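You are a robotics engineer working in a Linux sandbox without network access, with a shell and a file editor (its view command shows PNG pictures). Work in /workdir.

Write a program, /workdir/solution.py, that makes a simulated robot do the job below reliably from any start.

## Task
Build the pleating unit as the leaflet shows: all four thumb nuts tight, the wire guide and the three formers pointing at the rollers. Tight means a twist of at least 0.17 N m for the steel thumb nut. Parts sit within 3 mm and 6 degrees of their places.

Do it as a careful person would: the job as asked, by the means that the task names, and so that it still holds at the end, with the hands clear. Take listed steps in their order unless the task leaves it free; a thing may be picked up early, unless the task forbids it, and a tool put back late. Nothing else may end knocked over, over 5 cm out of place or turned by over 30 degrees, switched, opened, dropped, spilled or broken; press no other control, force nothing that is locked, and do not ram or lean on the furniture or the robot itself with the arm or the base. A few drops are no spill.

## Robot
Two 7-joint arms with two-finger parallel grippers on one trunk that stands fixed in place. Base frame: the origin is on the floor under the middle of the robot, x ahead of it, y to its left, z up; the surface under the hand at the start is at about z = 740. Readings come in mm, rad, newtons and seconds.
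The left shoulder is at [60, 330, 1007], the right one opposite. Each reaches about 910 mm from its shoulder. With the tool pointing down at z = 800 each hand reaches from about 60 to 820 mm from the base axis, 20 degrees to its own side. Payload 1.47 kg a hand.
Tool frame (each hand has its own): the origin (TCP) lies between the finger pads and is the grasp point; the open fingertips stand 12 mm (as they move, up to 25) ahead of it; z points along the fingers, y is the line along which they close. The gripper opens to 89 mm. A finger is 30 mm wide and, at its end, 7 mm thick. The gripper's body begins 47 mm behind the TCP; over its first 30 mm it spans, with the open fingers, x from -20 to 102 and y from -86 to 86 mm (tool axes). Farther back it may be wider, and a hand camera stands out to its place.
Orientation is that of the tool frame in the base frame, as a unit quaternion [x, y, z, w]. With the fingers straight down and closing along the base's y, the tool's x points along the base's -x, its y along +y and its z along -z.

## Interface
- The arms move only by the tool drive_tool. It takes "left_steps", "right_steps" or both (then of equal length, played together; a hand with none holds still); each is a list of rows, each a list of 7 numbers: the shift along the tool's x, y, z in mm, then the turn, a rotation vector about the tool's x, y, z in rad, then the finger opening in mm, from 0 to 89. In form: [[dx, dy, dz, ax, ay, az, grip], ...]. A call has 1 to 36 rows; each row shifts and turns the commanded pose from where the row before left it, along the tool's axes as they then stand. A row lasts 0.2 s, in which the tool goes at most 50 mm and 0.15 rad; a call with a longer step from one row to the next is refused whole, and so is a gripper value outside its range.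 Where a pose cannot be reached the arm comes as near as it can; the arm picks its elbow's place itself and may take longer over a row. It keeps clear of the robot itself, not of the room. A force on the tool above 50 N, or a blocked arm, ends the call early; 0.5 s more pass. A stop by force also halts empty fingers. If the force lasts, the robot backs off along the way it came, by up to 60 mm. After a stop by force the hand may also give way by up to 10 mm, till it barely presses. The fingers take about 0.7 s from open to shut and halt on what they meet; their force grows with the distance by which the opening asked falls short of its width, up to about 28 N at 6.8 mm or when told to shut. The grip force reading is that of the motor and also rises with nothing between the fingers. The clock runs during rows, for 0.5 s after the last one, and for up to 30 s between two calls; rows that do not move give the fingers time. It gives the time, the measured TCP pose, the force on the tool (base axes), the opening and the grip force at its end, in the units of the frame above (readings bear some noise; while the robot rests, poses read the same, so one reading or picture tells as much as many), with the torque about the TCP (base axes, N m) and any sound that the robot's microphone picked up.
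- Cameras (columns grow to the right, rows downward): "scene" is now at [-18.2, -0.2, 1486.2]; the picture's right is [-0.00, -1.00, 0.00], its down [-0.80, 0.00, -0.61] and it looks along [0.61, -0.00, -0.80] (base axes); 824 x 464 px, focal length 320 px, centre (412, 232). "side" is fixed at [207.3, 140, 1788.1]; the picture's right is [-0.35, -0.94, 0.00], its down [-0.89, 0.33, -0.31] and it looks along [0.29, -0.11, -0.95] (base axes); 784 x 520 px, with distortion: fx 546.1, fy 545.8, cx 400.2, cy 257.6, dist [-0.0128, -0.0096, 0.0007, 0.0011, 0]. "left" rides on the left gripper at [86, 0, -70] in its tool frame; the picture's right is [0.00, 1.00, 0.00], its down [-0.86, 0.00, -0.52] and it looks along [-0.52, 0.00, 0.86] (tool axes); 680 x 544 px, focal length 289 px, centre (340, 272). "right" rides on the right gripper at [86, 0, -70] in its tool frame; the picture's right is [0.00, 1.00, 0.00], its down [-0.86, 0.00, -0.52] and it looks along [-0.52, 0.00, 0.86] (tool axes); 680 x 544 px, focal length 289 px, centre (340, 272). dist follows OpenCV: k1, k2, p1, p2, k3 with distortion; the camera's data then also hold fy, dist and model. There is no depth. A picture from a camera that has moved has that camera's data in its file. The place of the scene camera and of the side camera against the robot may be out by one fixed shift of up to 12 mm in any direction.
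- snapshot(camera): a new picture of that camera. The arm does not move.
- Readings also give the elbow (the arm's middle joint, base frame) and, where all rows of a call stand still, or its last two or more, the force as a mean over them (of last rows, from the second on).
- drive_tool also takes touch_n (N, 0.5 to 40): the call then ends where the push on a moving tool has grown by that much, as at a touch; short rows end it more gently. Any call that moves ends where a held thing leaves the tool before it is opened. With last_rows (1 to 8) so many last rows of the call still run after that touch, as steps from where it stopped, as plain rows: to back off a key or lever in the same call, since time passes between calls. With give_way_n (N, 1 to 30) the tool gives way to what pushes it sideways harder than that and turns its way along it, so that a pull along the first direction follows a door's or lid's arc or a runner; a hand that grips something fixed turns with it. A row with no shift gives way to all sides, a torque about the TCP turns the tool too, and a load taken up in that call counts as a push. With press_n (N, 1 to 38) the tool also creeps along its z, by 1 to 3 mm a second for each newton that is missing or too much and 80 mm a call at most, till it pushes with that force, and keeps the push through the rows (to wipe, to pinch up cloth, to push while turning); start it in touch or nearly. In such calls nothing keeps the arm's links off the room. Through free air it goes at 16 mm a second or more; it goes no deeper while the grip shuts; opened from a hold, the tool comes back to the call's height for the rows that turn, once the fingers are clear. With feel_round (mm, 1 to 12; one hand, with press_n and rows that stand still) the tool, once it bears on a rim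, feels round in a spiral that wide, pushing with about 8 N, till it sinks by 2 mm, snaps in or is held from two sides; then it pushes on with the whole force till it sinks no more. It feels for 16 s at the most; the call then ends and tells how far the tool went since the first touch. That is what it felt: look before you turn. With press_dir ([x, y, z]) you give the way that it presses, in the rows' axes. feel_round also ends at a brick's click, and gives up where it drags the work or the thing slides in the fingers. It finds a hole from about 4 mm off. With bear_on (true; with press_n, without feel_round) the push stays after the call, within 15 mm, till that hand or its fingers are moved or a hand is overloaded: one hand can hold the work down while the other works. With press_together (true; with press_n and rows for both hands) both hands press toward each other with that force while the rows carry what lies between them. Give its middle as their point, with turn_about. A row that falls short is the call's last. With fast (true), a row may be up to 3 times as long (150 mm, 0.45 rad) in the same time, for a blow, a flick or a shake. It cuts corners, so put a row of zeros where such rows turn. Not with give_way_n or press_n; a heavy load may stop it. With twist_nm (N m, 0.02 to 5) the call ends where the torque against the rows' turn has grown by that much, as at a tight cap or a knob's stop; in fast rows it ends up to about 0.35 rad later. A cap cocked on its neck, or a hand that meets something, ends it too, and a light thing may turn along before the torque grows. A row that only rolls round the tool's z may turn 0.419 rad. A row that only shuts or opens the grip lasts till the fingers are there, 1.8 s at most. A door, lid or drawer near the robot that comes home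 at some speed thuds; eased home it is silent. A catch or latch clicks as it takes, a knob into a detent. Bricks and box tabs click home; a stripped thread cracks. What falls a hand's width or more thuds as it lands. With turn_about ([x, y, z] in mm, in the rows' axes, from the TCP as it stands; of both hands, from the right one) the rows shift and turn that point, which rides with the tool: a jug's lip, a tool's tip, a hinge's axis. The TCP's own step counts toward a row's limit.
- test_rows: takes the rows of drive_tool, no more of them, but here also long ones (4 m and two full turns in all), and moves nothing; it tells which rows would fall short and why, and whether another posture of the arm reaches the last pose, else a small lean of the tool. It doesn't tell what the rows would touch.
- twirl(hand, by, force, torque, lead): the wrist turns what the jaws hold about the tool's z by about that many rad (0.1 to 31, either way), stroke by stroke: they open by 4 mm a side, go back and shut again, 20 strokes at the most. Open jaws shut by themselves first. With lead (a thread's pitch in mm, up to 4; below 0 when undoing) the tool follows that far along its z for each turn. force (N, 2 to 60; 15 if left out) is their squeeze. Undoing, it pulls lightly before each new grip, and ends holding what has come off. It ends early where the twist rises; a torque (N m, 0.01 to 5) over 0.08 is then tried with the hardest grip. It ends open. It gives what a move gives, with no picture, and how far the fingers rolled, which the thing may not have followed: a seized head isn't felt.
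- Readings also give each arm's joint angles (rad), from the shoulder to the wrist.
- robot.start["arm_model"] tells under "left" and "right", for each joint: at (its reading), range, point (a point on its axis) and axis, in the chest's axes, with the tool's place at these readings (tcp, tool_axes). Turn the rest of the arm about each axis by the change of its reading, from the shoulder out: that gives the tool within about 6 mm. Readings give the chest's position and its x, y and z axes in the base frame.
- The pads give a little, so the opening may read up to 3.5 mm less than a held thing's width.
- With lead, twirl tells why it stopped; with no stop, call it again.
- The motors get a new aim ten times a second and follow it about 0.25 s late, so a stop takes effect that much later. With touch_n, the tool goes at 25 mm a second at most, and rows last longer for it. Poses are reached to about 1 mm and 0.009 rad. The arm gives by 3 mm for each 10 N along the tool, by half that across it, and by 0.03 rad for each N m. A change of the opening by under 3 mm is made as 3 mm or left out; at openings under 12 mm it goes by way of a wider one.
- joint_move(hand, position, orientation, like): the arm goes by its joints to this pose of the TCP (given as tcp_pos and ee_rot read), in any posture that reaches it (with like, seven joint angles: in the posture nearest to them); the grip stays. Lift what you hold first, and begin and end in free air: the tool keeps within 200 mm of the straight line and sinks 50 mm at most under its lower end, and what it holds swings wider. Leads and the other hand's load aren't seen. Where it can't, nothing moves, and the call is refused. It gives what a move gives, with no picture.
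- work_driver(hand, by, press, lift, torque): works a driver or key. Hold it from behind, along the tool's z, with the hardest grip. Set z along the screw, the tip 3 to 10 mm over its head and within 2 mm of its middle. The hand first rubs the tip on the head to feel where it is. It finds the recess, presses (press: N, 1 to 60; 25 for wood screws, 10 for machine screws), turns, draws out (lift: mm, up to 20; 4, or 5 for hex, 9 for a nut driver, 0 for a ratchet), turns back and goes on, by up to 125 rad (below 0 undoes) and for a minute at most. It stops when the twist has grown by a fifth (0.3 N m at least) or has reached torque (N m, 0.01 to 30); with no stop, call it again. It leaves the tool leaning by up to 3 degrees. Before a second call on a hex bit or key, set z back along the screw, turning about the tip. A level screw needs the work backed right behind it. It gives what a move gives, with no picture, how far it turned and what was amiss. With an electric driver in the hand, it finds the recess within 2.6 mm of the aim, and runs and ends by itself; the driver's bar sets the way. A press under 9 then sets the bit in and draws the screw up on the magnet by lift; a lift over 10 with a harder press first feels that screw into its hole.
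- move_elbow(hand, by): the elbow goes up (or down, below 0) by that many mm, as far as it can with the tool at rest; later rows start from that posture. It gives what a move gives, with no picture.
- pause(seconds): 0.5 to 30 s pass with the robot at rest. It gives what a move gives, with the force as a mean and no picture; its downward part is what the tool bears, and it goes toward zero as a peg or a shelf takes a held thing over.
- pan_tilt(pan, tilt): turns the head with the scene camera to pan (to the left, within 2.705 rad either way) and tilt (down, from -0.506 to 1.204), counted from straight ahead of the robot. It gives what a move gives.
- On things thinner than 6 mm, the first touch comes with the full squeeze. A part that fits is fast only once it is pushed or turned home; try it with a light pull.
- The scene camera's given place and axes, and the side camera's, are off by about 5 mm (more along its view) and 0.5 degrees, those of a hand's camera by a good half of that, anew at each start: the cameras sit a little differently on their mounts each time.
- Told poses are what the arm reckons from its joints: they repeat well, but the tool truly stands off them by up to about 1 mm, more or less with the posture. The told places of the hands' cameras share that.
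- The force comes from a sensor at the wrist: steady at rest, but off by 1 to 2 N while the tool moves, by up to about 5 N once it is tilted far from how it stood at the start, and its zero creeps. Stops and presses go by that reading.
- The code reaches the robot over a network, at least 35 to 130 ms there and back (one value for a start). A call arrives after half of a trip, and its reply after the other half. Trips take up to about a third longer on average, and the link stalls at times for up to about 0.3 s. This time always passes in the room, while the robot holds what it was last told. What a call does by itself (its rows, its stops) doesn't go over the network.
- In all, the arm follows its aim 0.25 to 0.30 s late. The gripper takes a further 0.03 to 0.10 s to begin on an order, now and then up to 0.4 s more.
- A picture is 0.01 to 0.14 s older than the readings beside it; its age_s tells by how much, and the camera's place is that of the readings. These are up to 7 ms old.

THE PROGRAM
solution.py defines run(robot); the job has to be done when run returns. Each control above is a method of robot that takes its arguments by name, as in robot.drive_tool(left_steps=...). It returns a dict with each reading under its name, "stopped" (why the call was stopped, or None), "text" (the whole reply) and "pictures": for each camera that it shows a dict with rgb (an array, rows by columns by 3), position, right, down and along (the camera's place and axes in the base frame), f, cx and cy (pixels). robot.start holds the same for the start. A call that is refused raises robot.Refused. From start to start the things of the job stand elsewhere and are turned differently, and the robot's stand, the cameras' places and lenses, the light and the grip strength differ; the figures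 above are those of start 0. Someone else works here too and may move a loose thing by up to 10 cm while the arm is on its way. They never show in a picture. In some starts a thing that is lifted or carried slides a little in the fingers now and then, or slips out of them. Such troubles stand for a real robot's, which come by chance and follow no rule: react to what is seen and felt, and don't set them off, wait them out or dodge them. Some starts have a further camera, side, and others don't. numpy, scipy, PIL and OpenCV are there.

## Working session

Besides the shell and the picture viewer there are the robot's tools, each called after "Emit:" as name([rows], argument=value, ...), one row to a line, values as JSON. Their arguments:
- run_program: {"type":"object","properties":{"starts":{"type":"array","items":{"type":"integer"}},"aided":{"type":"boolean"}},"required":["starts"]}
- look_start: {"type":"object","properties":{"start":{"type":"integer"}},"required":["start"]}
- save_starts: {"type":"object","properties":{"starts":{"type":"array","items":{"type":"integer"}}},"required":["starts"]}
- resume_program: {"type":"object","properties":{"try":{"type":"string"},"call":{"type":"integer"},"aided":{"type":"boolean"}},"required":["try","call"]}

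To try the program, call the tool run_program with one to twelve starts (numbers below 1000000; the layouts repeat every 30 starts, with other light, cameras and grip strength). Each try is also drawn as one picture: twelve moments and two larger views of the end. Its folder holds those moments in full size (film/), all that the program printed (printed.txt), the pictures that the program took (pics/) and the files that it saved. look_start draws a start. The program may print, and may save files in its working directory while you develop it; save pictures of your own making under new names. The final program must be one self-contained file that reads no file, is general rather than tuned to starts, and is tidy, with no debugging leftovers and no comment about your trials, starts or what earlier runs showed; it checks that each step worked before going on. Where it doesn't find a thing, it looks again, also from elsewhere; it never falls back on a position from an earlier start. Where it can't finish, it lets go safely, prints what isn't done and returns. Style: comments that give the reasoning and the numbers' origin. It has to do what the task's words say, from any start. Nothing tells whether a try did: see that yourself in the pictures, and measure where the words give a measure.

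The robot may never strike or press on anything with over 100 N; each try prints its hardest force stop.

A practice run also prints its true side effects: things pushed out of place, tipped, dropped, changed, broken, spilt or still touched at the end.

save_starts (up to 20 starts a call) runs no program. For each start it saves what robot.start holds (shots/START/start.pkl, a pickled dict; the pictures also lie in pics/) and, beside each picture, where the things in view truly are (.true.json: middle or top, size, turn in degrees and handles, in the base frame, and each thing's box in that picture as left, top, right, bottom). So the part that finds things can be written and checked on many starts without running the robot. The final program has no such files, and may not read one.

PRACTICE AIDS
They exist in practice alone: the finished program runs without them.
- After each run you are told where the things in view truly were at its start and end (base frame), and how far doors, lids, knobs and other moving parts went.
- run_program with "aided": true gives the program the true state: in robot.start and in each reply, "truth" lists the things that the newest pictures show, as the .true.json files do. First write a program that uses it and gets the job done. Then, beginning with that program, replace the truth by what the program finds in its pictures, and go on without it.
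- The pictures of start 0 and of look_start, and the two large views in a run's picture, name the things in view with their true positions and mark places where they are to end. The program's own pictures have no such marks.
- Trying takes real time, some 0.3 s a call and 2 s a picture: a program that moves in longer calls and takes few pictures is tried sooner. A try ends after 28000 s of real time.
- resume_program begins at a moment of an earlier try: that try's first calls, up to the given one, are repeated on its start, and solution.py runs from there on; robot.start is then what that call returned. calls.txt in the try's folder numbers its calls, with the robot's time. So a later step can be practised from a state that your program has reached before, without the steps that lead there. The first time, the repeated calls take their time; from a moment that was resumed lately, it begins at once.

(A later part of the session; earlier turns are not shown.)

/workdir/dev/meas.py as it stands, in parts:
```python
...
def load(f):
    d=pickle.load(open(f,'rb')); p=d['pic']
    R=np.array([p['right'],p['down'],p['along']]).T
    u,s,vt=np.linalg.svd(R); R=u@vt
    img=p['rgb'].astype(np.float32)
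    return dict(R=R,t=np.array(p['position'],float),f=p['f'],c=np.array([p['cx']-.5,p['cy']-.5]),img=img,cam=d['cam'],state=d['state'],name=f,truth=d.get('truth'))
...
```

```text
truly, at the end (base frame, mm): gold saddle middle [594.0, 379.0, 751.0], turned -23.0 degrees; gold saddle middle [629.0, -291.0, 751.0], turned 98.0 degrees; bare metal roller middle [680.0, 457.0, 764.0], turned -78.0 degrees; black saddle middle [493.0, 445.0, 756.0], turned -140.0 degrees; black saddle middle [369.0, 27.0, 756.0], turned 47.0 degrees; red rubber roller middle [746.0, 471.0, 764.0], turned -78.0 degrees; blue saddle middle [441.0, 233.0, 748.0], turned -5.0 degrees; blue saddle middle [432.0, -77.0, 748.0], turned -114.0 degrees; orange wire guide middle [698.0, -171.0, 761.0], turned -88.0 degrees; yellow pleat former middle [610.0, -100.0, 758.0], turned 80.0 degrees; green pleat former middle [586.0, -161.0, 756.0], turned -75.0 degrees; purple pleat former middle [695.0, -102.0, 755.0], turned -107.0 degrees; steel thumb nut middle [487.0, 32.0, 747.0], turned 21.0 degrees; steel thumb nut middle [604.0, -43.0, 747.0], turned -54.0 degrees; steel thumb nut middle [523.0, -49.0, 747.0], turned 162.0 degrees; steel thumb nut middle [497.0, -211.0, 747.0], turned -179.0 degrees
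None [(array([ 480. ,  300.2, 1039.4]), [-1.953, -1.45, 0.894, 1.911, 1.178, 2.154, 3.058], [205.1, 79.2, 1074.9]), (array([ 480. , -300.4, 1040.1]), [0.326, -0.201, -0.234, 2.037, -0.045, 1.302, -2.231], [56.0, -344.1, 1303.9])]
None [(array([ 499.3,  335.2, 1034.3]), [-2.468, -1.812, 0.524, 1.845, 1.578, 2.63, 3.06], [306.9, 165.8, 980.9]), (array([ 513.3, -222.9, 1031. ]), [0.377, -0.044, -0.143, 1.904, -0.003, 1.281, -1.847], [99.0, -322.0, 1302.0])]
None [(array([ 499.3,  336.3, 1033.9]), [-2.47, -1.812, 0.525, 1.847, 1.576, 2.628, 3.058], [308.1, 166.8, 980.9]), (array([ 527. , -234.7, 1026.1]), [0.358, -0.005, -0.159, 1.876, 0.002, 1.272, -1.789], [110.0, -320.1, 1299.9])]
None [(array([ 499.3,  336.5, 1034. ]), [-2.47, -1.81, 0.525, 1.847, 1.576, 2.628, 3.058], [308.1, 166.8, 980.9]), (array([ 533.9, -270. , 1023.9]), [0.318, -0.002, -0.194, 1.878, 0.002, 1.267, -1.799], [112.0, -324.1, 1299.9])]
None [(array([ 349.5,  419.7, 1010.2]), [-2.525, -1.918, 0.534, 2.253, 1.086, 2.578, 3.004], [313.0, 183.9, 949.9]), (array([ 350.2, -419.9, 1009.6]), [0.091, -0.637, -0.309, 2.452, -0.188, 1.307, -1.684], [-71.9, -358.0, 1271.9])]

start 4: the program ran to its end; ended at 12 s after 12 calls; force stops 0; side effects: none; picture: runs/007_start4/film.png
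truly, at the start (base frame, mm): gold saddle middle [499.0, 356.0, 751.0], turned -107.0 degrees; gold saddle middle [420.0, -269.0, 751.0], turned -153.0 degrees; bare metal roller middle [646.0, 281.0, 764.0], turned -57.0 degrees; black saddle middle [755.0, 105.0, 756.0], turned -3.0 degrees; black saddle middle [468.0, -44.0, 756.0], turned 160.0 degrees; red rubber roller middle [703.0, 318.0, 764.0], turned -57.0 degrees; blue saddle middle [487.0, 282.0, 748.0], turned 167.0 degrees; blue saddle middle [398.0, -388.0, 748.0], turned -176.0 degrees; orange wire guide middle [709.0, -288.0, 761.0], turned -11.0 degrees; yellow pleat former middle [747.0, -173.0, 758.0], turned 67.0 degrees; green pleat former middle [862.0, -408.0, 756.0], turned -70.0 degrees; purple pleat former middle [639.0, -190.0, 755.0], turned -5.0 degrees; steel thumb nut middle [504.0, -184.0, 747.0], turned 134.0 degrees; steel thumb nut middle [545.0, -254.0, 747.0], turned -93.0 degrees; steel thumb nut middle [644.0, -284.0, 747.0], turned 47.0 degrees; steel thumb nut middle [556.0, -319.0, 747.0], turned -176.0 degrees
truly, at the end (base frame, mm): gold saddle middle [499.0, 356.0, 751.0], turned -107.0 degrees; gold saddle middle [420.0, -269.0, 751.0], turned -153.0 degrees; bare metal roller middle [646.0, 281.0, 764.0], turned -57.0 degrees; black saddle middle [755.0, 105.0, 756.0], turned -3.0 degrees; black saddle middle [468.0, -44.0, 756.0], turned 160.0 degrees; red rubber roller middle [703.0, 318.0, 764.0], turned -57.0 degrees; blue saddle middle [487.0, 282.0, 748.0], turned 167.0 degrees; blue saddle middle [398.0, -388.0, 748.0], turned -176.0 degrees; orange wire guide middle [709.0, -288.0, 761.0], turned -11.0 degrees; yellow pleat former middle [747.0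, -173.0, 758.0], turned 67.0 degrees; green pleat former middle [862.0, -408.0, 756.0], turned -70.0 degrees; purple pleat former middle [639.0, -190.0, 755.0], turned -5.0 degrees; steel thumb nut middle [504.0, -184.0, 747.0], turned 134.0 degrees; steel thumb nut middle [545.0, -254.0, 747.0], turned -93.0 degrees; steel thumb nut middle [644.0, -284.0, 747.0], turned 47.0 degrees; steel thumb nut middle [556.0, -319.0, 747.0], turned -176.0 degrees
None [(array([ 480.7,  299.7, 1040.3]), [1.04, -0.305, -0.846, 2.026, -0.237, 1.332, -2.066], [66.0, 397.1, 1297.0]), (array([ 480.4, -300.2, 1040.3]), [-1.719, 0.534, 2.056, 2.012, -0.476, 1.419, -1.866], [87.2, -463.1, 1272.1])]
None [(array([ 579.4,  486.2, 1009.2]), [0.616, 0.422, -1.117, 1.627, 0.394, 1.342, -2.131], [201.9, 287.0, 1265.0]), (array([ 580.2,  -66.4, 1010.3]), [-0.255, 0.564, 1.011, 1.414, -0.476, 1.419, -0.813], [246.0, -332.0, 1240.0])]
None [(array([ 579.7,  286.1, 1009.4]), [1.082, 0.314, -1.145, 1.728, 0.295, 1.292, -1.698], [153.8, 254.1, 1279.0]), (array([ 579.5, -286. , 1010.4]), [-0.883, 0.304, 1.108, 1.721, -0.281, 1.297, -1.283], [166.0, -385.0, 1280.0])]
None [(array([ 580.4,   66.2, 1009.7]), [1.155, 0.541, -0.948, 1.412, 0.435, 1.408, -1.365], [170.0, 184.9, 1242.2]), (array([ 580.8, -486.1, 1008.8]), [-1.126, 0.382, 1.011, 1.621, -0.33, 1.328, -1.637], [157.9, -432.9, 1268.9])]
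None [(array([ 350.4,  419.9, 1010.7]), [0.869, -0.991, -0.796, 2.398, -0.639, 1.566, -1.208], [-56.9, 526.2, 1198.0]), (array([ 350. , -420.7, 1009.9]), [-1.15, -0.784, 0.634, 2.431, 0.438, 1.407, -2.318], [16.0, -155.8, 1244.0])]

start 5: the program ran to its end; ended at 12 s after 12 calls; force stops 0; side effects: none; picture: runs/007_start5/film.png
truly, at the start (base frame, mm): gold saddle middle [328.0, 335.0, 751.0], turned 46.0 degrees; gold saddle middle [587.0, -415.0, 751.0], turned 10.0 degrees; bare metal roller middle [648.0, 397.0, 764.0], turned -86.0 degrees; black saddle middle [573.0, 383.0, 756.0], turned 142.0 degrees; black saddle middle [443.0, 131.0, 756.0], turned 50.0 degrees; red rubber roller middle [716.0, 401.0, 764.0], turned -86.0 degrees; blue saddle middle [762.0, 175.0, 748.0], turned -165.0 degrees; blue saddle middle [509.0, -181.0, 748.0], turned 23.0 degrees; orange wire guide middle [903.0, -182.0, 761.0], turned -114.0 degrees; yellow pleat former middle [744.0, 91.0, 758.0], turned 73.0 degrees; green pleat former middle [725.0, -362.0, 756.0], turned 113.0 degrees; purple pleat former middle [735.0, -20.0, 755.0], turned -151.0 degrees; steel thumb nut middle [561.0, -92.0, 747.0], turned -174.0 degrees; steel thumb nut middle [657.0, -90.0, 747.0], turned -63.0 degrees; steel thumb nut middle [696.0, -139.0, 747.0], turned 159.0 degrees; steel thumb nut middle [613.0, -240.0, 747.0], turned -49.0 degrees
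truly, at the end (base frame, mm): gold saddle middle [328.0, 335.0, 751.0], turned 46.0 degrees; gold saddle middle [587.0, -415.0, 751.0], turned 10.0 degrees; bare metal roller middle [648.0, 397.0, 764.0], turned -86.0 degrees; black saddle middle [573.0, 383.0, 756.0], turned 142.0 degrees; black saddle middle [443.0, 131.0, 756.0], turned 50.0 degrees; red rubber roller middle [716.0, 401.0, 764.0], turned -86.0 degrees; blue saddle middle [762.0, 175.0, 748.0], turned -165.0 degrees; blue saddle middle [509.0, -181.0, 748.0], turned 23.0 degrees; orange wire guide middle [903.0, -182.0, 761.0], turned -114.0 degrees; yellow pleat former middle [744.0, 91.0, 758.0], turned 73.0 degrees; green pleat former middle [725.0, -362.0, 756.0], turned 113.0 degrees; purple pleat former middle [735.0, -20.0, 755.0], turned -151.0 degrees; steel thumb nut middle [561.0, -92.0, 747.0], turned -174.0 degrees; steel thumb nut middle [657.0, -90.0, 747.0], turned -63.0 degrees; steel thumb nut middle [696.0, -139.0, 747.0], turned 159.0 degrees; steel thumb nut middle [613.0, -240.0, 747.0], turned -49.0 degrees
None [(array([ 480.9,  300.1, 1040.4]), [0.92, -0.274, -0.75, 2.03, -0.192, 1.319, -2.108], [62.9, 384.9, 1299.1]), (array([ 480.2, -300.3, 1039.7]), [0.197, -0.195, -0.115, 2.039, -0.024, 1.3, -2.25], [56.1, -337.1, 1304.8])]
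None [(array([ 579.2,  486.5, 1009.6]), [0.559, 0.374, -1.021, 1.634, 0.326, 1.318, -2.084], [195.8, 297.9, 1270.0]), (array([ 578.9,  -65.7, 1011.2]), [0.412, 0.37, 0.073, 1.435, -0.026, 1.335, -1.084], [199.9, -264.1, 1261.1])]
None [(array([ 579.9,  285.3, 1010.2]), [0.937, 0.243, -0.953, 1.73, 0.204, 1.274, -1.632], [153.9, 275.1, 1284.0]), (array([ 580. , -286.7, 1009.5]), [0.136, 0.15, -0.058, 1.737, 0.012, 1.251, -1.497], [154.9, -320.1, 1289.1])]
None [(array([ 580. ,   66.3, 1010.8]), [1.075, 0.489, -0.819, 1.419, 0.361, 1.386, -1.319], [173.8, 199.0, 1248.9]), (array([ 579.9, -486. , 1011.5]), [-0.106, 0.227, -0.208, 1.637, 0.045, 1.281, -1.892], [174.0, -352.9, 1281.0])]
None [(array([ 349.7,  420.3, 1011.2]), [0.782, -0.929, -0.759, 2.409, -0.583, 1.517, -1.267], [-65.3, 505.0, 1213.1]), (array([ 349.9, -419.4, 1009.9]), [-0.073, -0.616, -0.178, 2.457, -0.112, 1.292, -1.758], [-68.0, -329.9, 1275.9])]

start 6: the program ran to its end; ended at 13 s after 12 calls; force stops 0; side effects: none; picture: runs/007_start6/film.png
truly, at the start (base frame, mm): gold saddle middle [539.0, 213.0, 751.0], turned 107.0 degrees; gold saddle middle [384.0, 15.0, 751.0], turned -132.0 degrees; bare metal roller middle [667.0, 327.0, 764.0], turned -103.0 degrees; black saddle middle [417.0, 329.0, 756.0], turned -44.0 degrees; black saddle middle [707.0, -118.0, 756.0], turned 2.0 degrees; red rubber roller middle [734.0, 313.0, 764.0], turned -103.0 degrees; blue saddle middle [473.0, 437.0, 748.0], turned -84.0 degrees; blue saddle middle [435.0, -281.0, 748.0], turned 112.0 degrees; orange wire guide middle [824.0, -327.0, 761.0], turned -119.0 degrees; yellow pleat former middle [761.0, -99.0, 758.0], turned -165.0 degrees; green pleat former middle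 [656.0, -392.0, 756.0], turned -9.0 degrees; purple pleat former middle [719.0, -206.0, 755.0], turned -122.0 degrees; steel thumb nut middle [654.0, -165.0, 747.0], turned -135.0 degrees; steel thumb nut middle [554.0, -261.0, 747.0], turned 127.0 degrees; steel thumb nut middle [783.0, -245.0, 747.0], turned -15.0 degrees; steel thumb nut middle [581.0, -352.0, 747.0], turned -55.0 degrees
truly, at the end (base frame, mm): gold saddle middle [539.0, 213.0, 751.0], turned 107.0 degrees; gold saddle middle [384.0, 15.0, 751.0], turned -132.0 degrees; bare metal roller middle [667.0, 327.0, 764.0], turned -103.0 degrees; black saddle middle [417.0, 329.0, 756.0], turned -44.0 degrees; black saddle middle [707.0, -118.0, 756.0], turned 2.0 degrees; red rubber roller middle [734.0, 313.0, 764.0], turned -103.0 degrees; blue saddle middle [473.0, 437.0, 748.0], turned -84.0 degrees; blue saddle middle [435.0, -281.0, 748.0], turned 112.0 degrees; orange wire guide middle [824.0, -327.0, 761.0], turned -119.0 degrees; yellow pleat former middle [761.0, -99.0, 758.0], turned -165.0 degrees; green pleat former middle [656.0, -392.0, 756.0], turned -9.0 degrees; purple pleat former middle [719.0, -206.0, 755.0], turned -122.0 degrees; steel thumb nut middle [654.0, -165.0, 747.0], turned -135.0 degrees; steel thumb nut middle [554.0, -261.0, 747.0], turned 127.0 degrees; steel thumb nut middle [783.0, -245.0, 747.0], turned -15.0 degrees; steel thumb nut middle [581.0, -352.0, 747.0], turned -55.0 degrees
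None [(array([ 479.9,  300.3, 1039.7]), [0.466, -0.209, -0.358, 2.039, -0.073, 1.302, -2.21], [57.1, 351.9, 1303.9]), (array([ 479.7, -299.9, 1039.5]), [0.386, -0.206, -0.283, 2.042, -0.063, 1.299, -2.217], [56.1, -347.9, 1303.8])]
None [(array([ 579.7,  486.2, 1011.6]), [0.201, 0.253, -0.56, 1.639, 0.133, 1.283, -1.948], [179.9, 333.9, 1278.9]), (array([ 580.2,  -65.2, 1010.9]), [0.548, 0.379, -0.099, 1.422, 0.04, 1.344, -1.127], [197.0, -252.9, 1260.0])]
None [(array([ 578.6,  286.2, 1010.7]), [0.435, 0.157, -0.38, 1.738, 0.061, 1.257, -1.531], [153.0, 308.1, 1289.0]), (array([ 579.5, -286.9, 1009.7]), [0.288, 0.15, -0.222, 1.742, 0.035, 1.25, -1.511], [154.0, -313.9, 1289.1])]
None [(array([ 579.9,   65.8, 1011.4]), [0.679, 0.384, -0.269, 1.428, 0.105, 1.342, -1.168], [191.0, 242.8, 1260.0]), (array([ 579.9, -485.9, 1010.8]), [0.099, 0.243, -0.447, 1.639, 0.11, 1.281, -1.936], [178.1, -341.2, 1280.0])]
None [(array([ 349.3,  421. , 1009.9]), [0.377, -0.716, -0.525, 2.442, -0.34, 1.358, -1.532], [-76.7, 413.1, 1257.9]), (array([ 349.9, -420.8, 1010.2]), [0.093, -0.634, -0.312, 2.449, -0.192, 1.312, -1.689], [-71.0, -358.0, 1273.0])]

start 7: the program ran to its end; ended at 11 s after 12 calls; force stops 0; side effects: none; picture: runs/007_start7/film.png
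truly, at the start (base frame, mm): gold saddle middle [399.0, 412.0, 751.0], turned 8.0 degrees; gold saddle middle [481.0, -286.0, 751.0], turned -130.0 degrees; bare metal roller middle [701.0, 380.0, 764.0], turned -84.0 degrees; black saddle middle [637.0, 443.0, 756.0], turned 4.0 degrees; black saddle middle [438.0, -55.0, 756.0], turned 96.0 degrees; red rubber roller middle [769.0, 387.0, 764.0], turned -84.0 degrees; blue saddle middle [481.0, 329.0, 748.0], turned 88.0 degrees; blue saddle middle [733.0, 54.0, 748.0], turned -171.0 degrees; orange wire guide middle [612.0, -241.0, 761.0], turned 102.0 degrees; yellow pleat former middle [747.0, -57.0, 758.0], turned 118.0 degrees; green pleat former middle [764.0, -297.0, 756.0], turned -124.0 degrees; purple pleat former middle [760.0, -189.0, 755.0], turned -31.0 degrees; steel thumb nut middle [653.0, -118.0, 747.0], turned -91.0 degrees; steel thumb nut middle [568.0, -74.0, 747.0], turned -57.0 degrees; steel thumb nut middle [551.0, -185.0, 747.0], turned -76.0 degrees; steel thumb nut middle [620.0, -167.0, 747.0], turned 126.0 degrees
truly, at the end (base frame, mm): gold saddle middle [399.0, 412.0, 751.0], turned 8.0 degrees; gold saddle middle [481.0, -286.0, 751.0], turned -130.0 degrees; bare metal roller middle [701.0, 380.0, 764.0], turned -84.0 degrees; black saddle middle [637.0, 443.0, 756.0], turned 4.0 degrees; black saddle middle [438.0, -55.0, 756.0], turned 96.0 degrees; red rubber roller middle [769.0, 387.0, 764.0], turned -84.0 degrees; blue saddle middle [481.0, 329.0, 748.0], turned 88.0 degrees; blue saddle middle [733.0, 54.0, 748.0], turned -171.0 degrees; orange wire guide middle [612.0, -241.0, 761.0], turned 102.0 degrees; yellow pleat former middle [747.0, -57.0, 758.0],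 turned 118.0 degrees; green pleat former middle [764.0, -297.0, 756.0], turned -124.0 degrees; purple pleat former middle [760.0, -189.0, 755.0], turned -31.0 degrees; steel thumb nut middle [653.0, -118.0, 747.0], turned -91.0 degrees; steel thumb nut middle [568.0, -74.0, 747.0], turned -57.0 degrees; steel thumb nut middle [551.0, -185.0, 747.0], turned -76.0 degrees; steel thumb nut middle [620.0, -167.0, 747.0], turned 126.0 degrees
None [(array([ 480.5,  299.5, 1039.8]), [-1.951, -1.456, 0.892, 1.909, 1.18, 2.152, 3.061], [205.1, 77.8, 1072.9]), (array([ 479.7, -299.9, 1040.6]), [0.251, -0.201, -0.162, 2.04, -0.035, 1.299, -2.243], [54.9, -340.1, 1304.0])]
None [(array([ 499.4,  335.2, 1033.7]), [-2.471, -1.81, 0.525, 1.843, 1.58, 2.635, 3.063], [308.0, 167.0, 981.9]), (array([ 513.3, -222.2, 1030. ]), [0.302, -0.044, -0.066, 1.909, -0.003, 1.276, -1.847], [98.9, -322.0, 1302.1])]
None [(array([ 499.4,  335.6, 1033.7]), [-2.471, -1.81, 0.527, 1.843, 1.578, 2.635, 3.063], [308.0, 167.0, 981.9]), (array([ 527.2, -235.4, 1026.4]), [0.283, -0.007, -0.084, 1.878, 0.0, 1.271, -1.778], [110.2, -320.0, 1300.0])]
None [(array([ 499.4,  335.6, 1033.7]), [-2.471, -1.81, 0.527, 1.843, 1.578, 2.635, 3.063], [308.0, 167.0, 981.9]), (array([ 534.2, -270.8, 1023.5]), [0.243, -0.002, -0.119, 1.881, 0.0, 1.262, -1.798], [111.0, -323.9, 1299.9])]
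None [(array([ 349.5,  421. , 1010.5]), [-2.524, -1.922, 0.531, 2.257, 1.089, 2.571, 3.004], [312.0, 183.0, 948.8]), (array([ 350.4, -419.3, 1010.5]), [0.03, -0.627, -0.258, 2.452, -0.159, 1.304, -1.71], [-69.9, -347.1, 1274.1])]

start 8: the program ran to its end; ended at 13 s after 12 calls; force stops 0; side effects: none; picture: runs/007_start8/film.png
truly, at the start (base frame, mm): gold saddle middle [429.0, 414.0, 751.0], turned 107.0 degrees; gold saddle middle [509.0, -185.0, 751.0], turned 64.0 degrees; bare metal roller middle [647.0, 380.0, 764.0], turned -85.0 degrees; black saddle middle [794.0, 404.0, 756.0], turned 162.0 degrees; black saddle middle [402.0, 158.0, 756.0], turned -158.0 degrees; red rubber roller middle [715.0, 386.0, 764.0], turned -85.0 degrees; blue saddle middle [510.0, 292.0, 748.0], turned -97.0 degrees; blue saddle middle [382.0, -264.0, 748.0], turned 11.0 degrees; orange wire guide middle [691.0, -299.0, 761.0], turned -124.0 degrees; yellow pleat former middle [701.0, -150.0, 758.0], turned -98.0 degrees; green pleat former middle [807.0, -296.0, 756.0], turned -3.0 degrees; purple pleat former middle [675.0, -219.0, 755.0], turned -103.0 degrees; steel thumb nut middle [489.0, -43.0, 747.0], turned -163.0 degrees; steel thumb nut middle [594.0, -165.0, 747.0], turned 76.0 degrees; steel thumb nut middle [510.0, -288.0, 747.0], turned 57.0 degrees; steel thumb nut middle [604.0, -221.0, 747.0], turned -103.0 degrees
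truly, at the end (base frame, mm): gold saddle middle [429.0, 414.0, 751.0], turned 107.0 degrees; gold saddle middle [509.0, -185.0, 751.0], turned 64.0 degrees; bare metal roller middle [647.0, 380.0, 764.0], turned -85.0 degrees; black saddle middle [794.0, 404.0, 756.0], turned 162.0 degrees; black saddle middle [402.0, 158.0, 756.0], turned -158.0 degrees; red rubber roller middle [715.0, 386.0, 764.0], turned -85.0 degrees; blue saddle middle [510.0, 292.0, 748.0], turned -97.0 degrees; blue saddle middle [382.0, -264.0, 748.0], turned 11.0 degrees; orange wire guide middle [691.0, -299.0, 761.0], turned -124.0 degrees; yellow pleat former middle [701.0, -150.0, 758.0], turned -98.0 degrees; green pleat former middle [807.0, -296.0, 756.0], turned -3.0 degrees; purple pleat former middle [675.0, -219.0, 755.0], turned -103.0 degrees; steel thumb nut middle [489.0, -43.0, 747.0], turned -163.0 degrees; steel thumb nut middle [594.0, -165.0, 747.0], turned 76.0 degrees; steel thumb nut middle [510.0, -288.0, 747.0], turned 57.0 degrees; steel thumb nut middle [604.0, -221.0, 747.0], turned -103.0 degrees
None [(array([ 480.2,  300. , 1039.9]), [1.344, -0.471, -1.051, 2.021, -0.414, 1.388, -1.92], [80.2, 446.9, 1280.1]), (array([ 479.8, -299.9, 1040.3]), [0.19, -0.199, -0.106, 2.04, -0.024, 1.299, -2.248], [55.0, -336.9, 1304.9])]
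None [(array([ 579.4,  485.9, 1009.9]), [1.902, -0.464, -1.958, 1.616, -0.433, 1.361, -1.566], [154.8, 455.1, 1260.1]), (array([ 579.8,  -66.1, 1010.2]), [0.405, 0.374, 0.082, 1.431, -0.03, 1.337, -1.084], [200.9, -265.0, 1260.8])]
None [(array([ 579.7,  285.6, 1009.8]), [2.162, -0.387, -1.881, 1.717, -0.384, 1.323, -1.211], [172.1, 406.0, 1271.9]), (array([ 579.5, -286.4, 1010.6]), [0.133, 0.15, -0.054, 1.735, 0.01, 1.257, -1.496], [155.0, -319.9, 1289.0])]
None [(array([ 578.9,   67.3, 1009.2]), [2.843, -0.6, -2.047, 1.421, -0.539, 1.438, -0.784], [250.9, 340.0, 1235.1]), (array([ 579.5, -485.5, 1010. ]), [-0.106, 0.229, -0.211, 1.639, 0.051, 1.281, -1.892], [173.8, -353.0, 1281.0])]
None [(array([ 349.8,  419.4, 1008.9]), [0.92, -1.044, -0.813, 2.402, -0.679, 1.599, -1.164], [-52.1, 540.1, 1185.9]), (array([ 349.4, -420.9, 1009.7]), [-0.079, -0.614, -0.175, 2.456, -0.113, 1.295, -1.765], [-67.0, -329.1, 1276.1])]

start 9: the program ran to its end; ended at 13 s after 12 calls; force stops 0; side effects: none; picture: runs/007_start9/film.png
truly, at the start (base frame, mm): gold saddle middle [545.0, 362.0, 751.0], turned -56.0 degrees; gold saddle middle [808.0, -14.0, 751.0], turned -167.0 degrees; bare metal roller middle [724.0, 377.0, 764.0], turned -66.0 degrees; black saddle middle [610.0, 282.0, 756.0], turned 168.0 degrees; black saddle middle [857.0, -374.0, 756.0], turned -121.0 degrees; red rubber roller middle [786.0, 405.0, 764.0], turned -66.0 degrees; blue saddle middle [480.0, 267.0, 748.0], turned 149.0 degrees; blue saddle middle [455.0, -307.0, 748.0], turned 141.0 degrees; orange wire guide middle [753.0, -277.0, 761.0], turned -117.0 degrees; yellow pleat former middle [681.0, -145.0, 758.0], turned 14.0 degrees; green pleat former middle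 [718.0, -375.0, 756.0], turned -93.0 degrees; purple pleat former middle [776.0, -206.0, 755.0], turned 70.0 degrees; steel thumb nut middle [550.0, -136.0, 747.0], turned -164.0 degrees; steel thumb nut middle [527.0, -59.0, 747.0], turned -76.0 degrees; steel thumb nut middle [523.0, -286.0, 747.0], turned 56.0 degrees; steel thumb nut middle [618.0, -317.0, 747.0], turned -105.0 degrees
truly, at the end (base frame, mm): gold saddle middle [545.0, 362.0, 751.0], turned -56.0 degrees; gold saddle middle [808.0, -14.0, 751.0], turned -167.0 degrees; bare metal roller middle [724.0, 377.0, 764.0], turned -66.0 degrees; black saddle middle [610.0, 282.0, 756.0], turned 168.0 degrees; black saddle middle [857.0, -374.0, 756.0], turned -121.0 degrees; red rubber roller middle [786.0, 405.0, 764.0], turned -66.0 degrees; blue saddle middle [480.0, 267.0, 748.0], turned 149.0 degrees; blue saddle middle [455.0, -307.0, 748.0], turned 141.0 degrees; orange wire guide middle [753.0, -277.0, 761.0], turned -117.0 degrees; yellow pleat former middle [681.0, -145.0, 758.0], turned 14.0 degrees; green pleat former middle [718.0, -375.0, 756.0], turned -93.0 degrees; purple pleat former middle [776.0, -206.0, 755.0], turned 70.0 degrees; steel thumb nut middle [550.0, -136.0, 747.0], turned -164.0 degrees; steel thumb nut middle [527.0, -59.0, 747.0], turned -76.0 degrees; steel thumb nut middle [523.0, -286.0, 747.0], turned 56.0 degrees; steel thumb nut middle [618.0, -317.0, 747.0], turned -105.0 degrees
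None [(array([ 480.6,  299.5, 1039.5]), [0.902, -0.272, -0.737, 2.035, -0.187, 1.314, -2.107], [62.1, 384.1, 1299.9]), (array([ 479.7, -300.3, 1039.8]), [0.803, -0.258, -0.651, 2.044, -0.164, 1.306, -2.129], [59.1, -377.0, 1300.9])]
None [(array([ 579.7,  486.7, 1010.4]), [0.541, 0.374, -1.005, 1.623, 0.325, 1.326, -2.086], [196.8, 298.9, 1270.1]), (array([ 579.8,  -65.2, 1009.7]), [0.899, 0.429, -0.564, 1.417, 0.232, 1.365, -1.244], [183.1, -219.9, 1255.1])]
None [(array([ 580.4,  285.3, 1009.9]), [0.925, 0.243, -0.939, 1.73, 0.202, 1.272, -1.628], [154.0, 274.9, 1284.0]), (array([ 579.6, -286.2, 1010.6]), [0.691, 0.183, -0.667, 1.737, 0.12, 1.26, -1.578], [153.1, -294.9, 1288.1])]
None [(array([ 579.9,   65.5, 1010.1]), [1.07, 0.485, -0.803, 1.419, 0.347, 1.381, -1.309], [174.1, 200.0, 1249.3]), (array([ 579.1, -486.5, 1010.6]), [0.401, 0.302, -0.812, 1.637, 0.229, 1.299, -2.019], [186.9, -317.8, 1276.1])]
None [(array([ 350.6,  421.1, 1009.9]), [0.761, -0.913, -0.756, 2.412, -0.572, 1.499, -1.288], [-66.0, 500.0, 1216.0]), (array([ 351. , -419.8, 1010.8]), [0.412, -0.719, -0.545, 2.433, -0.356, 1.368, -1.508], [-75.1, -418.9, 1256.9])]

start 10: the program ran to its end; ended at 12 s after 12 calls; force stops 0; side effects: none; picture: runs/007_start10/film.png
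truly, at the start (base frame, mm): gold saddle middle [418.0, 25.0, 751.0], turned 34.0 degrees; gold saddle middle [519.0, -163.0, 751.0], turned -11.0 degrees; bare metal roller middle [481.0, 392.0, 756.0], turned -52.0 degrees; black saddle middle [365.0, 184.0, 756.0], turned -125.0 degrees; black saddle middle [438.0, -94.0, 756.0], turned -118.0 degrees; red rubber roller middle [687.0, 439.0, 764.0], turned -83.0 degrees; blue saddle middle [732.0, 262.0, 748.0], turned -33.0 degrees; blue saddle middle [391.0, -322.0, 748.0], turned 137.0 degrees; orange wire guide middle [694.0, -234.0, 761.0], turned -103.0 degrees; yellow pleat former middle [758.0, -5.0, 758.0], turned 159.0 degrees; green pleat former middle [780.0, -276.0, 756.0], turned -127.0 degrees; purple pleat former middle [735.0, -161.0, 755.0], turned 95.0 degrees; steel thumb nut middle [552.0, -81.0, 747.0], turned -70.0 degrees; steel thumb nut middle [615.0, -133.0, 747.0], turned 150.0 degrees; steel thumb nut middle [587.0, -247.0, 747.0], turned -74.0 degrees; steel thumb nut middle [641.0, -303.0, 747.0], turned -123.0 degrees
truly, at the end (base frame, mm): gold saddle middle [418.0, 25.0, 751.0], turned 34.0 degrees; gold saddle middle [519.0, -163.0, 751.0], turned -11.0 degrees; bare metal roller middle [481.0, 392.0, 756.0], turned -52.0 degrees; black saddle middle [365.0, 184.0, 756.0], turned -125.0 degrees; black saddle middle [438.0, -94.0, 756.0], turned -118.0 degrees; red rubber roller middle [687.0, 439.0, 764.0], turned -83.0 degrees; blue saddle middle [732.0, 262.0, 748.0], turned -33.0 degrees; blue saddle middle [391.0, -322.0, 748.0], turned 137.0 degrees; orange wire guide middle [694.0, -234.0, 761.0], turned -103.0 degrees; yellow pleat former middle [758.0, -5.0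, 758.0], turned 159.0 degrees; green pleat former middle [780.0, -276.0, 756.0], turned -127.0 degrees; purple pleat former middle [735.0, -161.0, 755.0], turned 95.0 degrees; steel thumb nut middle [552.0, -81.0, 747.0], turned -70.0 degrees; steel thumb nut middle [615.0, -133.0, 747.0], turned 150.0 degrees; steel thumb nut middle [587.0, -247.0, 747.0], turned -74.0 degrees; steel thumb nut middle [641.0, -303.0, 747.0], turned -123.0 degrees
None [(array([ 479.7,  299.8, 1039.9]), [1.288, -0.435, -1.019, 2.025, -0.372, 1.37, -1.951], [75.0, 436.9, 1284.0]), (array([ 479.6, -300.7, 1040.1]), [0.546, -0.218, -0.428, 2.039, -0.096, 1.304, -2.187], [57.1, -356.8, 1303.1])]
None [(array([ 580.3,  485.8, 1010.7]), [1.925, -0.447, -1.988, 1.616, -0.422, 1.358, -1.576], [155.9, 450.0, 1262.1]), (array([ 579.7,  -65.1, 1010.2]), [0.679, 0.387, -0.267, 1.424, 0.103, 1.346, -1.162], [191.2, -242.0, 1258.9])]
None [(array([ 579.7,  286.3, 1010.2]), [2.176, -0.356, -1.918, 1.723, -0.344, 1.307, -1.244], [167.9, 400.0, 1275.1]), (array([ 580.6, -286.5, 1010.8]), [0.45, 0.159, -0.398, 1.737, 0.066, 1.251, -1.538], [154.0, -307.0, 1289.0])]
None [(array([ 580. ,   65.2, 1010.2]), [2.864, -0.602, -2.07, 1.4, -0.525, 1.443, -0.785], [252.0, 337.0, 1233.9]), (array([ 580.4, -486. , 1009.5]), [0.216, 0.265, -0.585, 1.634, 0.152, 1.288, -1.97], [183.1, -333.1, 1278.0])]
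None [(array([ 350.6,  420.3, 1010. ]), [2.239, 0.686, -2.674, 2.443, 0.298, 1.339, -2.169], [-14.0, 197.7, 1262.9]), (array([ 350.4, -418.5, 1010.6]), [0.208, -0.663, -0.394, 2.449, -0.246, 1.325, -1.616], [-75.1, -378.8, 1267.9])]

start 11: the program ran to its end; ended at 12 s after 12 calls; force stops 0; side effects: none; picture: runs/007_start11/film.png
truly, at the start (base frame, mm): gold saddle middle [752.0, 227.0, 751.0], turned -101.0 degrees; gold saddle middle [876.0, -187.0, 751.0], turned 142.0 degrees; bare metal roller middle [649.0, 425.0, 764.0], turned -97.0 degrees; black saddle middle [566.0, 447.0, 756.0], turned 95.0 degrees; black saddle middle [516.0, -99.0, 756.0], turned -77.0 degrees; red rubber roller middle [716.0, 417.0, 764.0], turned -97.0 degrees; blue saddle middle [443.0, 315.0, 748.0], turned -48.0 degrees; blue saddle middle [452.0, -7.0, 748.0], turned 170.0 degrees; orange wire guide middle [664.0, -190.0, 761.0], turned 97.0 degrees; yellow pleat former middle [741.0, 20.0, 758.0], turned -105.0 degrees; green pleat former middle [542.0, -307.0, 756.0], turned 45.0 degrees; purple pleat former middle [723.0, -109.0, 755.0], turned 55.0 degrees; steel thumb nut middle [593.0, -78.0, 747.0], turned -92.0 degrees; steel thumb nut middle [639.0, -111.0, 747.0], turned 118.0 degrees; steel thumb nut middle [471.0, -167.0, 747.0], turned 83.0 degrees; steel thumb nut middle [537.0, -230.0, 747.0], turned 43.0 degrees
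truly, at the end (base frame, mm): gold saddle middle [752.0, 227.0, 751.0], turned -101.0 degrees; gold saddle middle [876.0, -187.0, 751.0], turned 142.0 degrees; bare metal roller middle [649.0, 425.0, 764.0], turned -97.0 degrees; black saddle middle [566.0, 447.0, 756.0], turned 95.0 degrees; black saddle middle [516.0, -99.0, 756.0], turned -77.0 degrees; red rubber roller middle [716.0, 417.0, 764.0], turned -97.0 degrees; blue saddle middle [443.0, 315.0, 748.0], turned -48.0 degrees; blue saddle middle [452.0, -7.0, 748.0], turned 170.0 degrees; orange wire guide middle [664.0, -190.0, 761.0], turned 97.0 degrees; yellow pleat former middle [741.0, 20.0, 758.0], turned -105.0 degrees; green pleat former middle [542.0, -307.0, 756.0], turned 45.0 degrees; purple pleat former middle [723.0, -109.0, 755.0], turned 55.0 degrees; steel thumb nut middle [593.0, -78.0, 747.0], turned -92.0 degrees; steel thumb nut middle [639.0, -111.0, 747.0], turned 118.0 degrees; steel thumb nut middle [471.0, -167.0, 747.0], turned 83.0 degrees; steel thumb nut middle [537.0, -230.0, 747.0], turned 43.0 degrees
None [(array([ 480.6,  299.7, 1040.1]), [1.239, -0.403, -0.988, 2.028, -0.344, 1.356, -1.976], [73.1, 427.9, 1288.0]), (array([ 479.2, -300.9, 1040.3]), [0.262, -0.204, -0.175, 2.044, -0.033, 1.299, -2.239], [54.3, -341.0, 1304.0])]
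None [(array([ 579.2,  486.1, 1008.8]), [0.672, 0.489, -1.218, 1.616, 0.466, 1.374, -2.178], [211.0, 273.0, 1256.9]), (array([ 579.2,  -65.2, 1008.7]), [0.461, 0.379, 0.014, 1.424, -0.009, 1.344, -1.094], [201.0, -259.0, 1259.9])]
None [(array([ 580.6,  285.8, 1010.6]), [1.168, 0.419, -1.299, 1.709, 0.415, 1.337, -1.78], [158.0, 228.0, 1268.8]), (array([ 580.9, -286. , 1009.5]), [0.199, 0.154, -0.126, 1.733, 0.021, 1.251, -1.504], [156.1, -317.0, 1289.1])]
None [(array([ 580.4,   65.4, 1010.2]), [1.248, 0.625, -1.122, 1.405, 0.559, 1.449, -1.431], [165.0, 164.9, 1231.0]), (array([ 580.3, -486. , 1010. ]), [-0.045, 0.23, -0.279, 1.639, 0.068, 1.278, -1.911], [174.7, -350.2, 1281.0])]
None [(array([ 349.3,  421. , 1010.4]), [2.197, 0.698, -2.648, 2.442, 0.318, 1.353, -2.197], [-9.8, 191.9, 1260.9]), (array([ 350.4, -419.6, 1010.6]), [-0.014, -0.618, -0.225, 2.45, -0.138, 1.3, -1.735], [-68.1, -340.0, 1276.1])]
```

```bash
cd /workdir; python - <<'E'
import pickle,numpy as np,glob,cv2
from scipy.spatial.transform import Rotation as Rot
np.set_printoptions(suppress=True,precision=2,linewidth=200)
for s in (0,1,2,4,5):
  for h in 'lr':
    o=[]
    for i in range(3):
        d=pickle.load(open(f'runs/007_start{s}/{h}{i}.pkl','rb')); p=d['pic']; H=d['cam']
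        R=np.array([p['right'],p['down'],p['along']]).T
        Rt=Rot.from_quat(d['state'][H+'_ee_rot']).as_matrix()
        o.append(np.array(p['position'])-d['state'][H+'_tcp_pos']-Rt@[86,0,-70])
    print(s,h,*o,np.round(p['f'],1),p['cx'],p['cy'],np.round((Rt.T@R)[:,2],4).tolist())
for s in range(30):
    d=pickle.load(open(f'shots/{s}/start.pkl','rb'))
    if s<30: print(s,[ (np.round(d[h+'_tcp_pos']).astype(int).tolist(),round(d[h+'_joint angles'][6],1),int(d[h+'_elbow'][2])) for h in('left','right')])
ims=[]
for s in (0,9):
    ims.append(np.hstack([cv2.imdecode(pickle.load(open(f'runs/007_start{s}/{n}.pkl','rb'))['pic']['rgb'],1)[:,:,::-1] for n in('l0','l1','l2')]))
    ims.append(np.hstack([cv2.imdecode(pickle.load(open(f'runs/007_start{s}/{n}.pkl','rb'))['pic']['rgb'],1)[:,:,::-1] for n in('r0','r1','r2')]))
cv2.imwrite('tmp/a.png',cv2.resize(np.vstack(ims),None,fx=.75,fy=.75,interpolation=cv2.INTER_AREA))
E
```

```text
0 l [0.  0.6 0.8] [0.05 0.9  0.94] [-0.25  0.7   0.84] 288.6 340.0 272.0 [-0.5154, -0.0022, 0.8569]
0 r [ 0.86  0.3  -0.96] [ 1.   0.6 -1.3] [ 1.3  0.4 -0.8] 288.6 340.0 272.0 [-0.5169, -0.0008, 0.856]
1 l [ 0.58 -0.8   0.68] [ 0.8  -0.5   0.94] [ 0.9  -0.3   0.74] 288.6 340.0 272.0 [-0.5157, -0.0028, 0.8568]
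1 r [-0.92 -0.9  -0.78] [-0.4 -0.9 -1. ] [-0.5  -0.9  -1.28] 288.6 340.0 272.0 [-0.5167, 0.0005, 0.8562]
2 l [ 0.09 -1.3   0.09] [ 0.35 -0.5   0.42] [ 0.64 -0.5   0.57] 288.6 340.0 272.0 [-0.5157, 0.0003, 0.8568]
2 r [-0.74 -0.2  -0.33] [-0.9  0.3 -0.9] [-0.9   0.5  -0.98] 288.6 340.0 272.0 [-0.5174, -0.0014, 0.8558]
4 l [ 0.2  -0.9   0.61] [ 0.1  -1.    0.52] [-0.   -0.8   0.52] 288.6 340.0 272.0 [-0.5175, 0.0007, 0.8557]
4 r [-1.15 -0.2  -0.52] [-0.84  0.1  -1.1 ] [-1.1   0.2  -0.62] 288.6 340.0 272.0 [-0.518, 0.0006, 0.8554]
5 l [-0.32 -0.4   0.32] [-0.5  -0.4   0.84] [-0.52 -0.6   0.51] 288.6 340.0 272.0 [-0.5169, 0.0002, 0.856]
5 r [-0.06  0.8  -0.92] [-0.6   1.6  -1.36] [-0.24  1.4  -1.03] 288.6 340.0 272.0 [-0.5181, -0.0, 0.8553]
0 [([448, 116, 1032], -2.6, 1304), ([420, -196, 1069], -2.4, 1277)]
1 [([474, 139, 1010], -2.7, 1303), ([529, -264, 1001], -2.7, 1278)]
2 [([618, 230, 980], -2.9, 1267), ([446, -124, 1019], -2.6, 1304)]
3 [([467, 374, 1073], 2.8, 1296), ([388, -43, 1078], -2.4, 1303)]
4 [([458, 208, 1034], -2.6, 1295), ([589, -284, 995], -2.6, 1234)]
5 [([365, 284, 1090], -2.6, 1255), ([455, -87, 983], -2.6, 1301)]
6 [([421, 190, 1080], -2.7, 1300), ([449, -113, 1056], -2.6, 1303)]
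7 [([518, 396, 987], 3.0, 1302), ([460, -52, 1042], -2.5, 1298)]
8 [([396, 239, 1039], -2.4, 1242), ([478, -113, 1014], -2.7, 1301)]
9 [([443, 227, 1087], -2.7, 1293), ([442, -139, 1008], -2.6, 1302)]
10 [([479, 237, 1014], -2.5, 1275), ([375, -114, 1088], -2.5, 1301)]
11 [([359, 291, 1089], -2.4, 1229), ([451, -105, 1005], -2.6, 1302)]
12 [([366, 139, 1079], -2.4, 1293), ([435, -160, 1074], -2.4, 1290)]
13 [([437, 265, 1036], -2.7, 1289), ([389, -48, 1051], -2.4, 1304)]
14 [([460, 264, 1039], -2.7, 1284), ([434, -164, 1009], -2.5, 1290)]
15 [([447, 226, 1073], -2.7, 1294), ([449, -110, 1001], -2.6, 1304)]
16 [([426, 181, 1068], -2.6, 1298), ([381, -92, 1085], -2.5, 1303)]
17 [([446, 327, 1032], 2.8, 1284), ([456, -80, 1036], -2.6, 1302)]
18 [([373, 120, 1068], -2.4, 1297), ([416, -202, 1090], -2.4, 1275)]
19 [([374, 272, 1089], -2.6, 1270), ([445, -126, 1012], -2.6, 1304)]
20 [([474, 232, 994], -2.6, 1291), ([369, -131, 1085], -2.4, 1295)]
21 [([433, 265, 1051], -2.6, 1276), ([483, -199, 982], -2.7, 1301)]
22 [([430, 171, 1038], -2.7, 1303), ([432, -165, 1009], -2.4, 1290)]
23 [([366, 283, 1089], -2.6, 1255), ([456, -82, 1039], -2.6, 1301)]
24 [([445, 126, 1051], -2.6, 1304), ([385, -256, 1054], -2.4, 1246)]
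25 [([451, 103, 1050], -2.6, 1303), ([426, -321, 1049], 2.7, 1258)]
26 [([440, 145, 1010], -2.6, 1304), ([478, -294, 986], -2.7, 1278)]
27 [([444, 129, 991], -2.6, 1304), ([428, -177, 1037], -2.4, 1284)]
28 [([432, 168, 1065], -2.7, 1303), ([431, -168, 1056], -2.4, 1286)]
29 [([452, 99, 1035], -2.6, 1303), ([392, -246, 1090], -2.4, 1256)]
```

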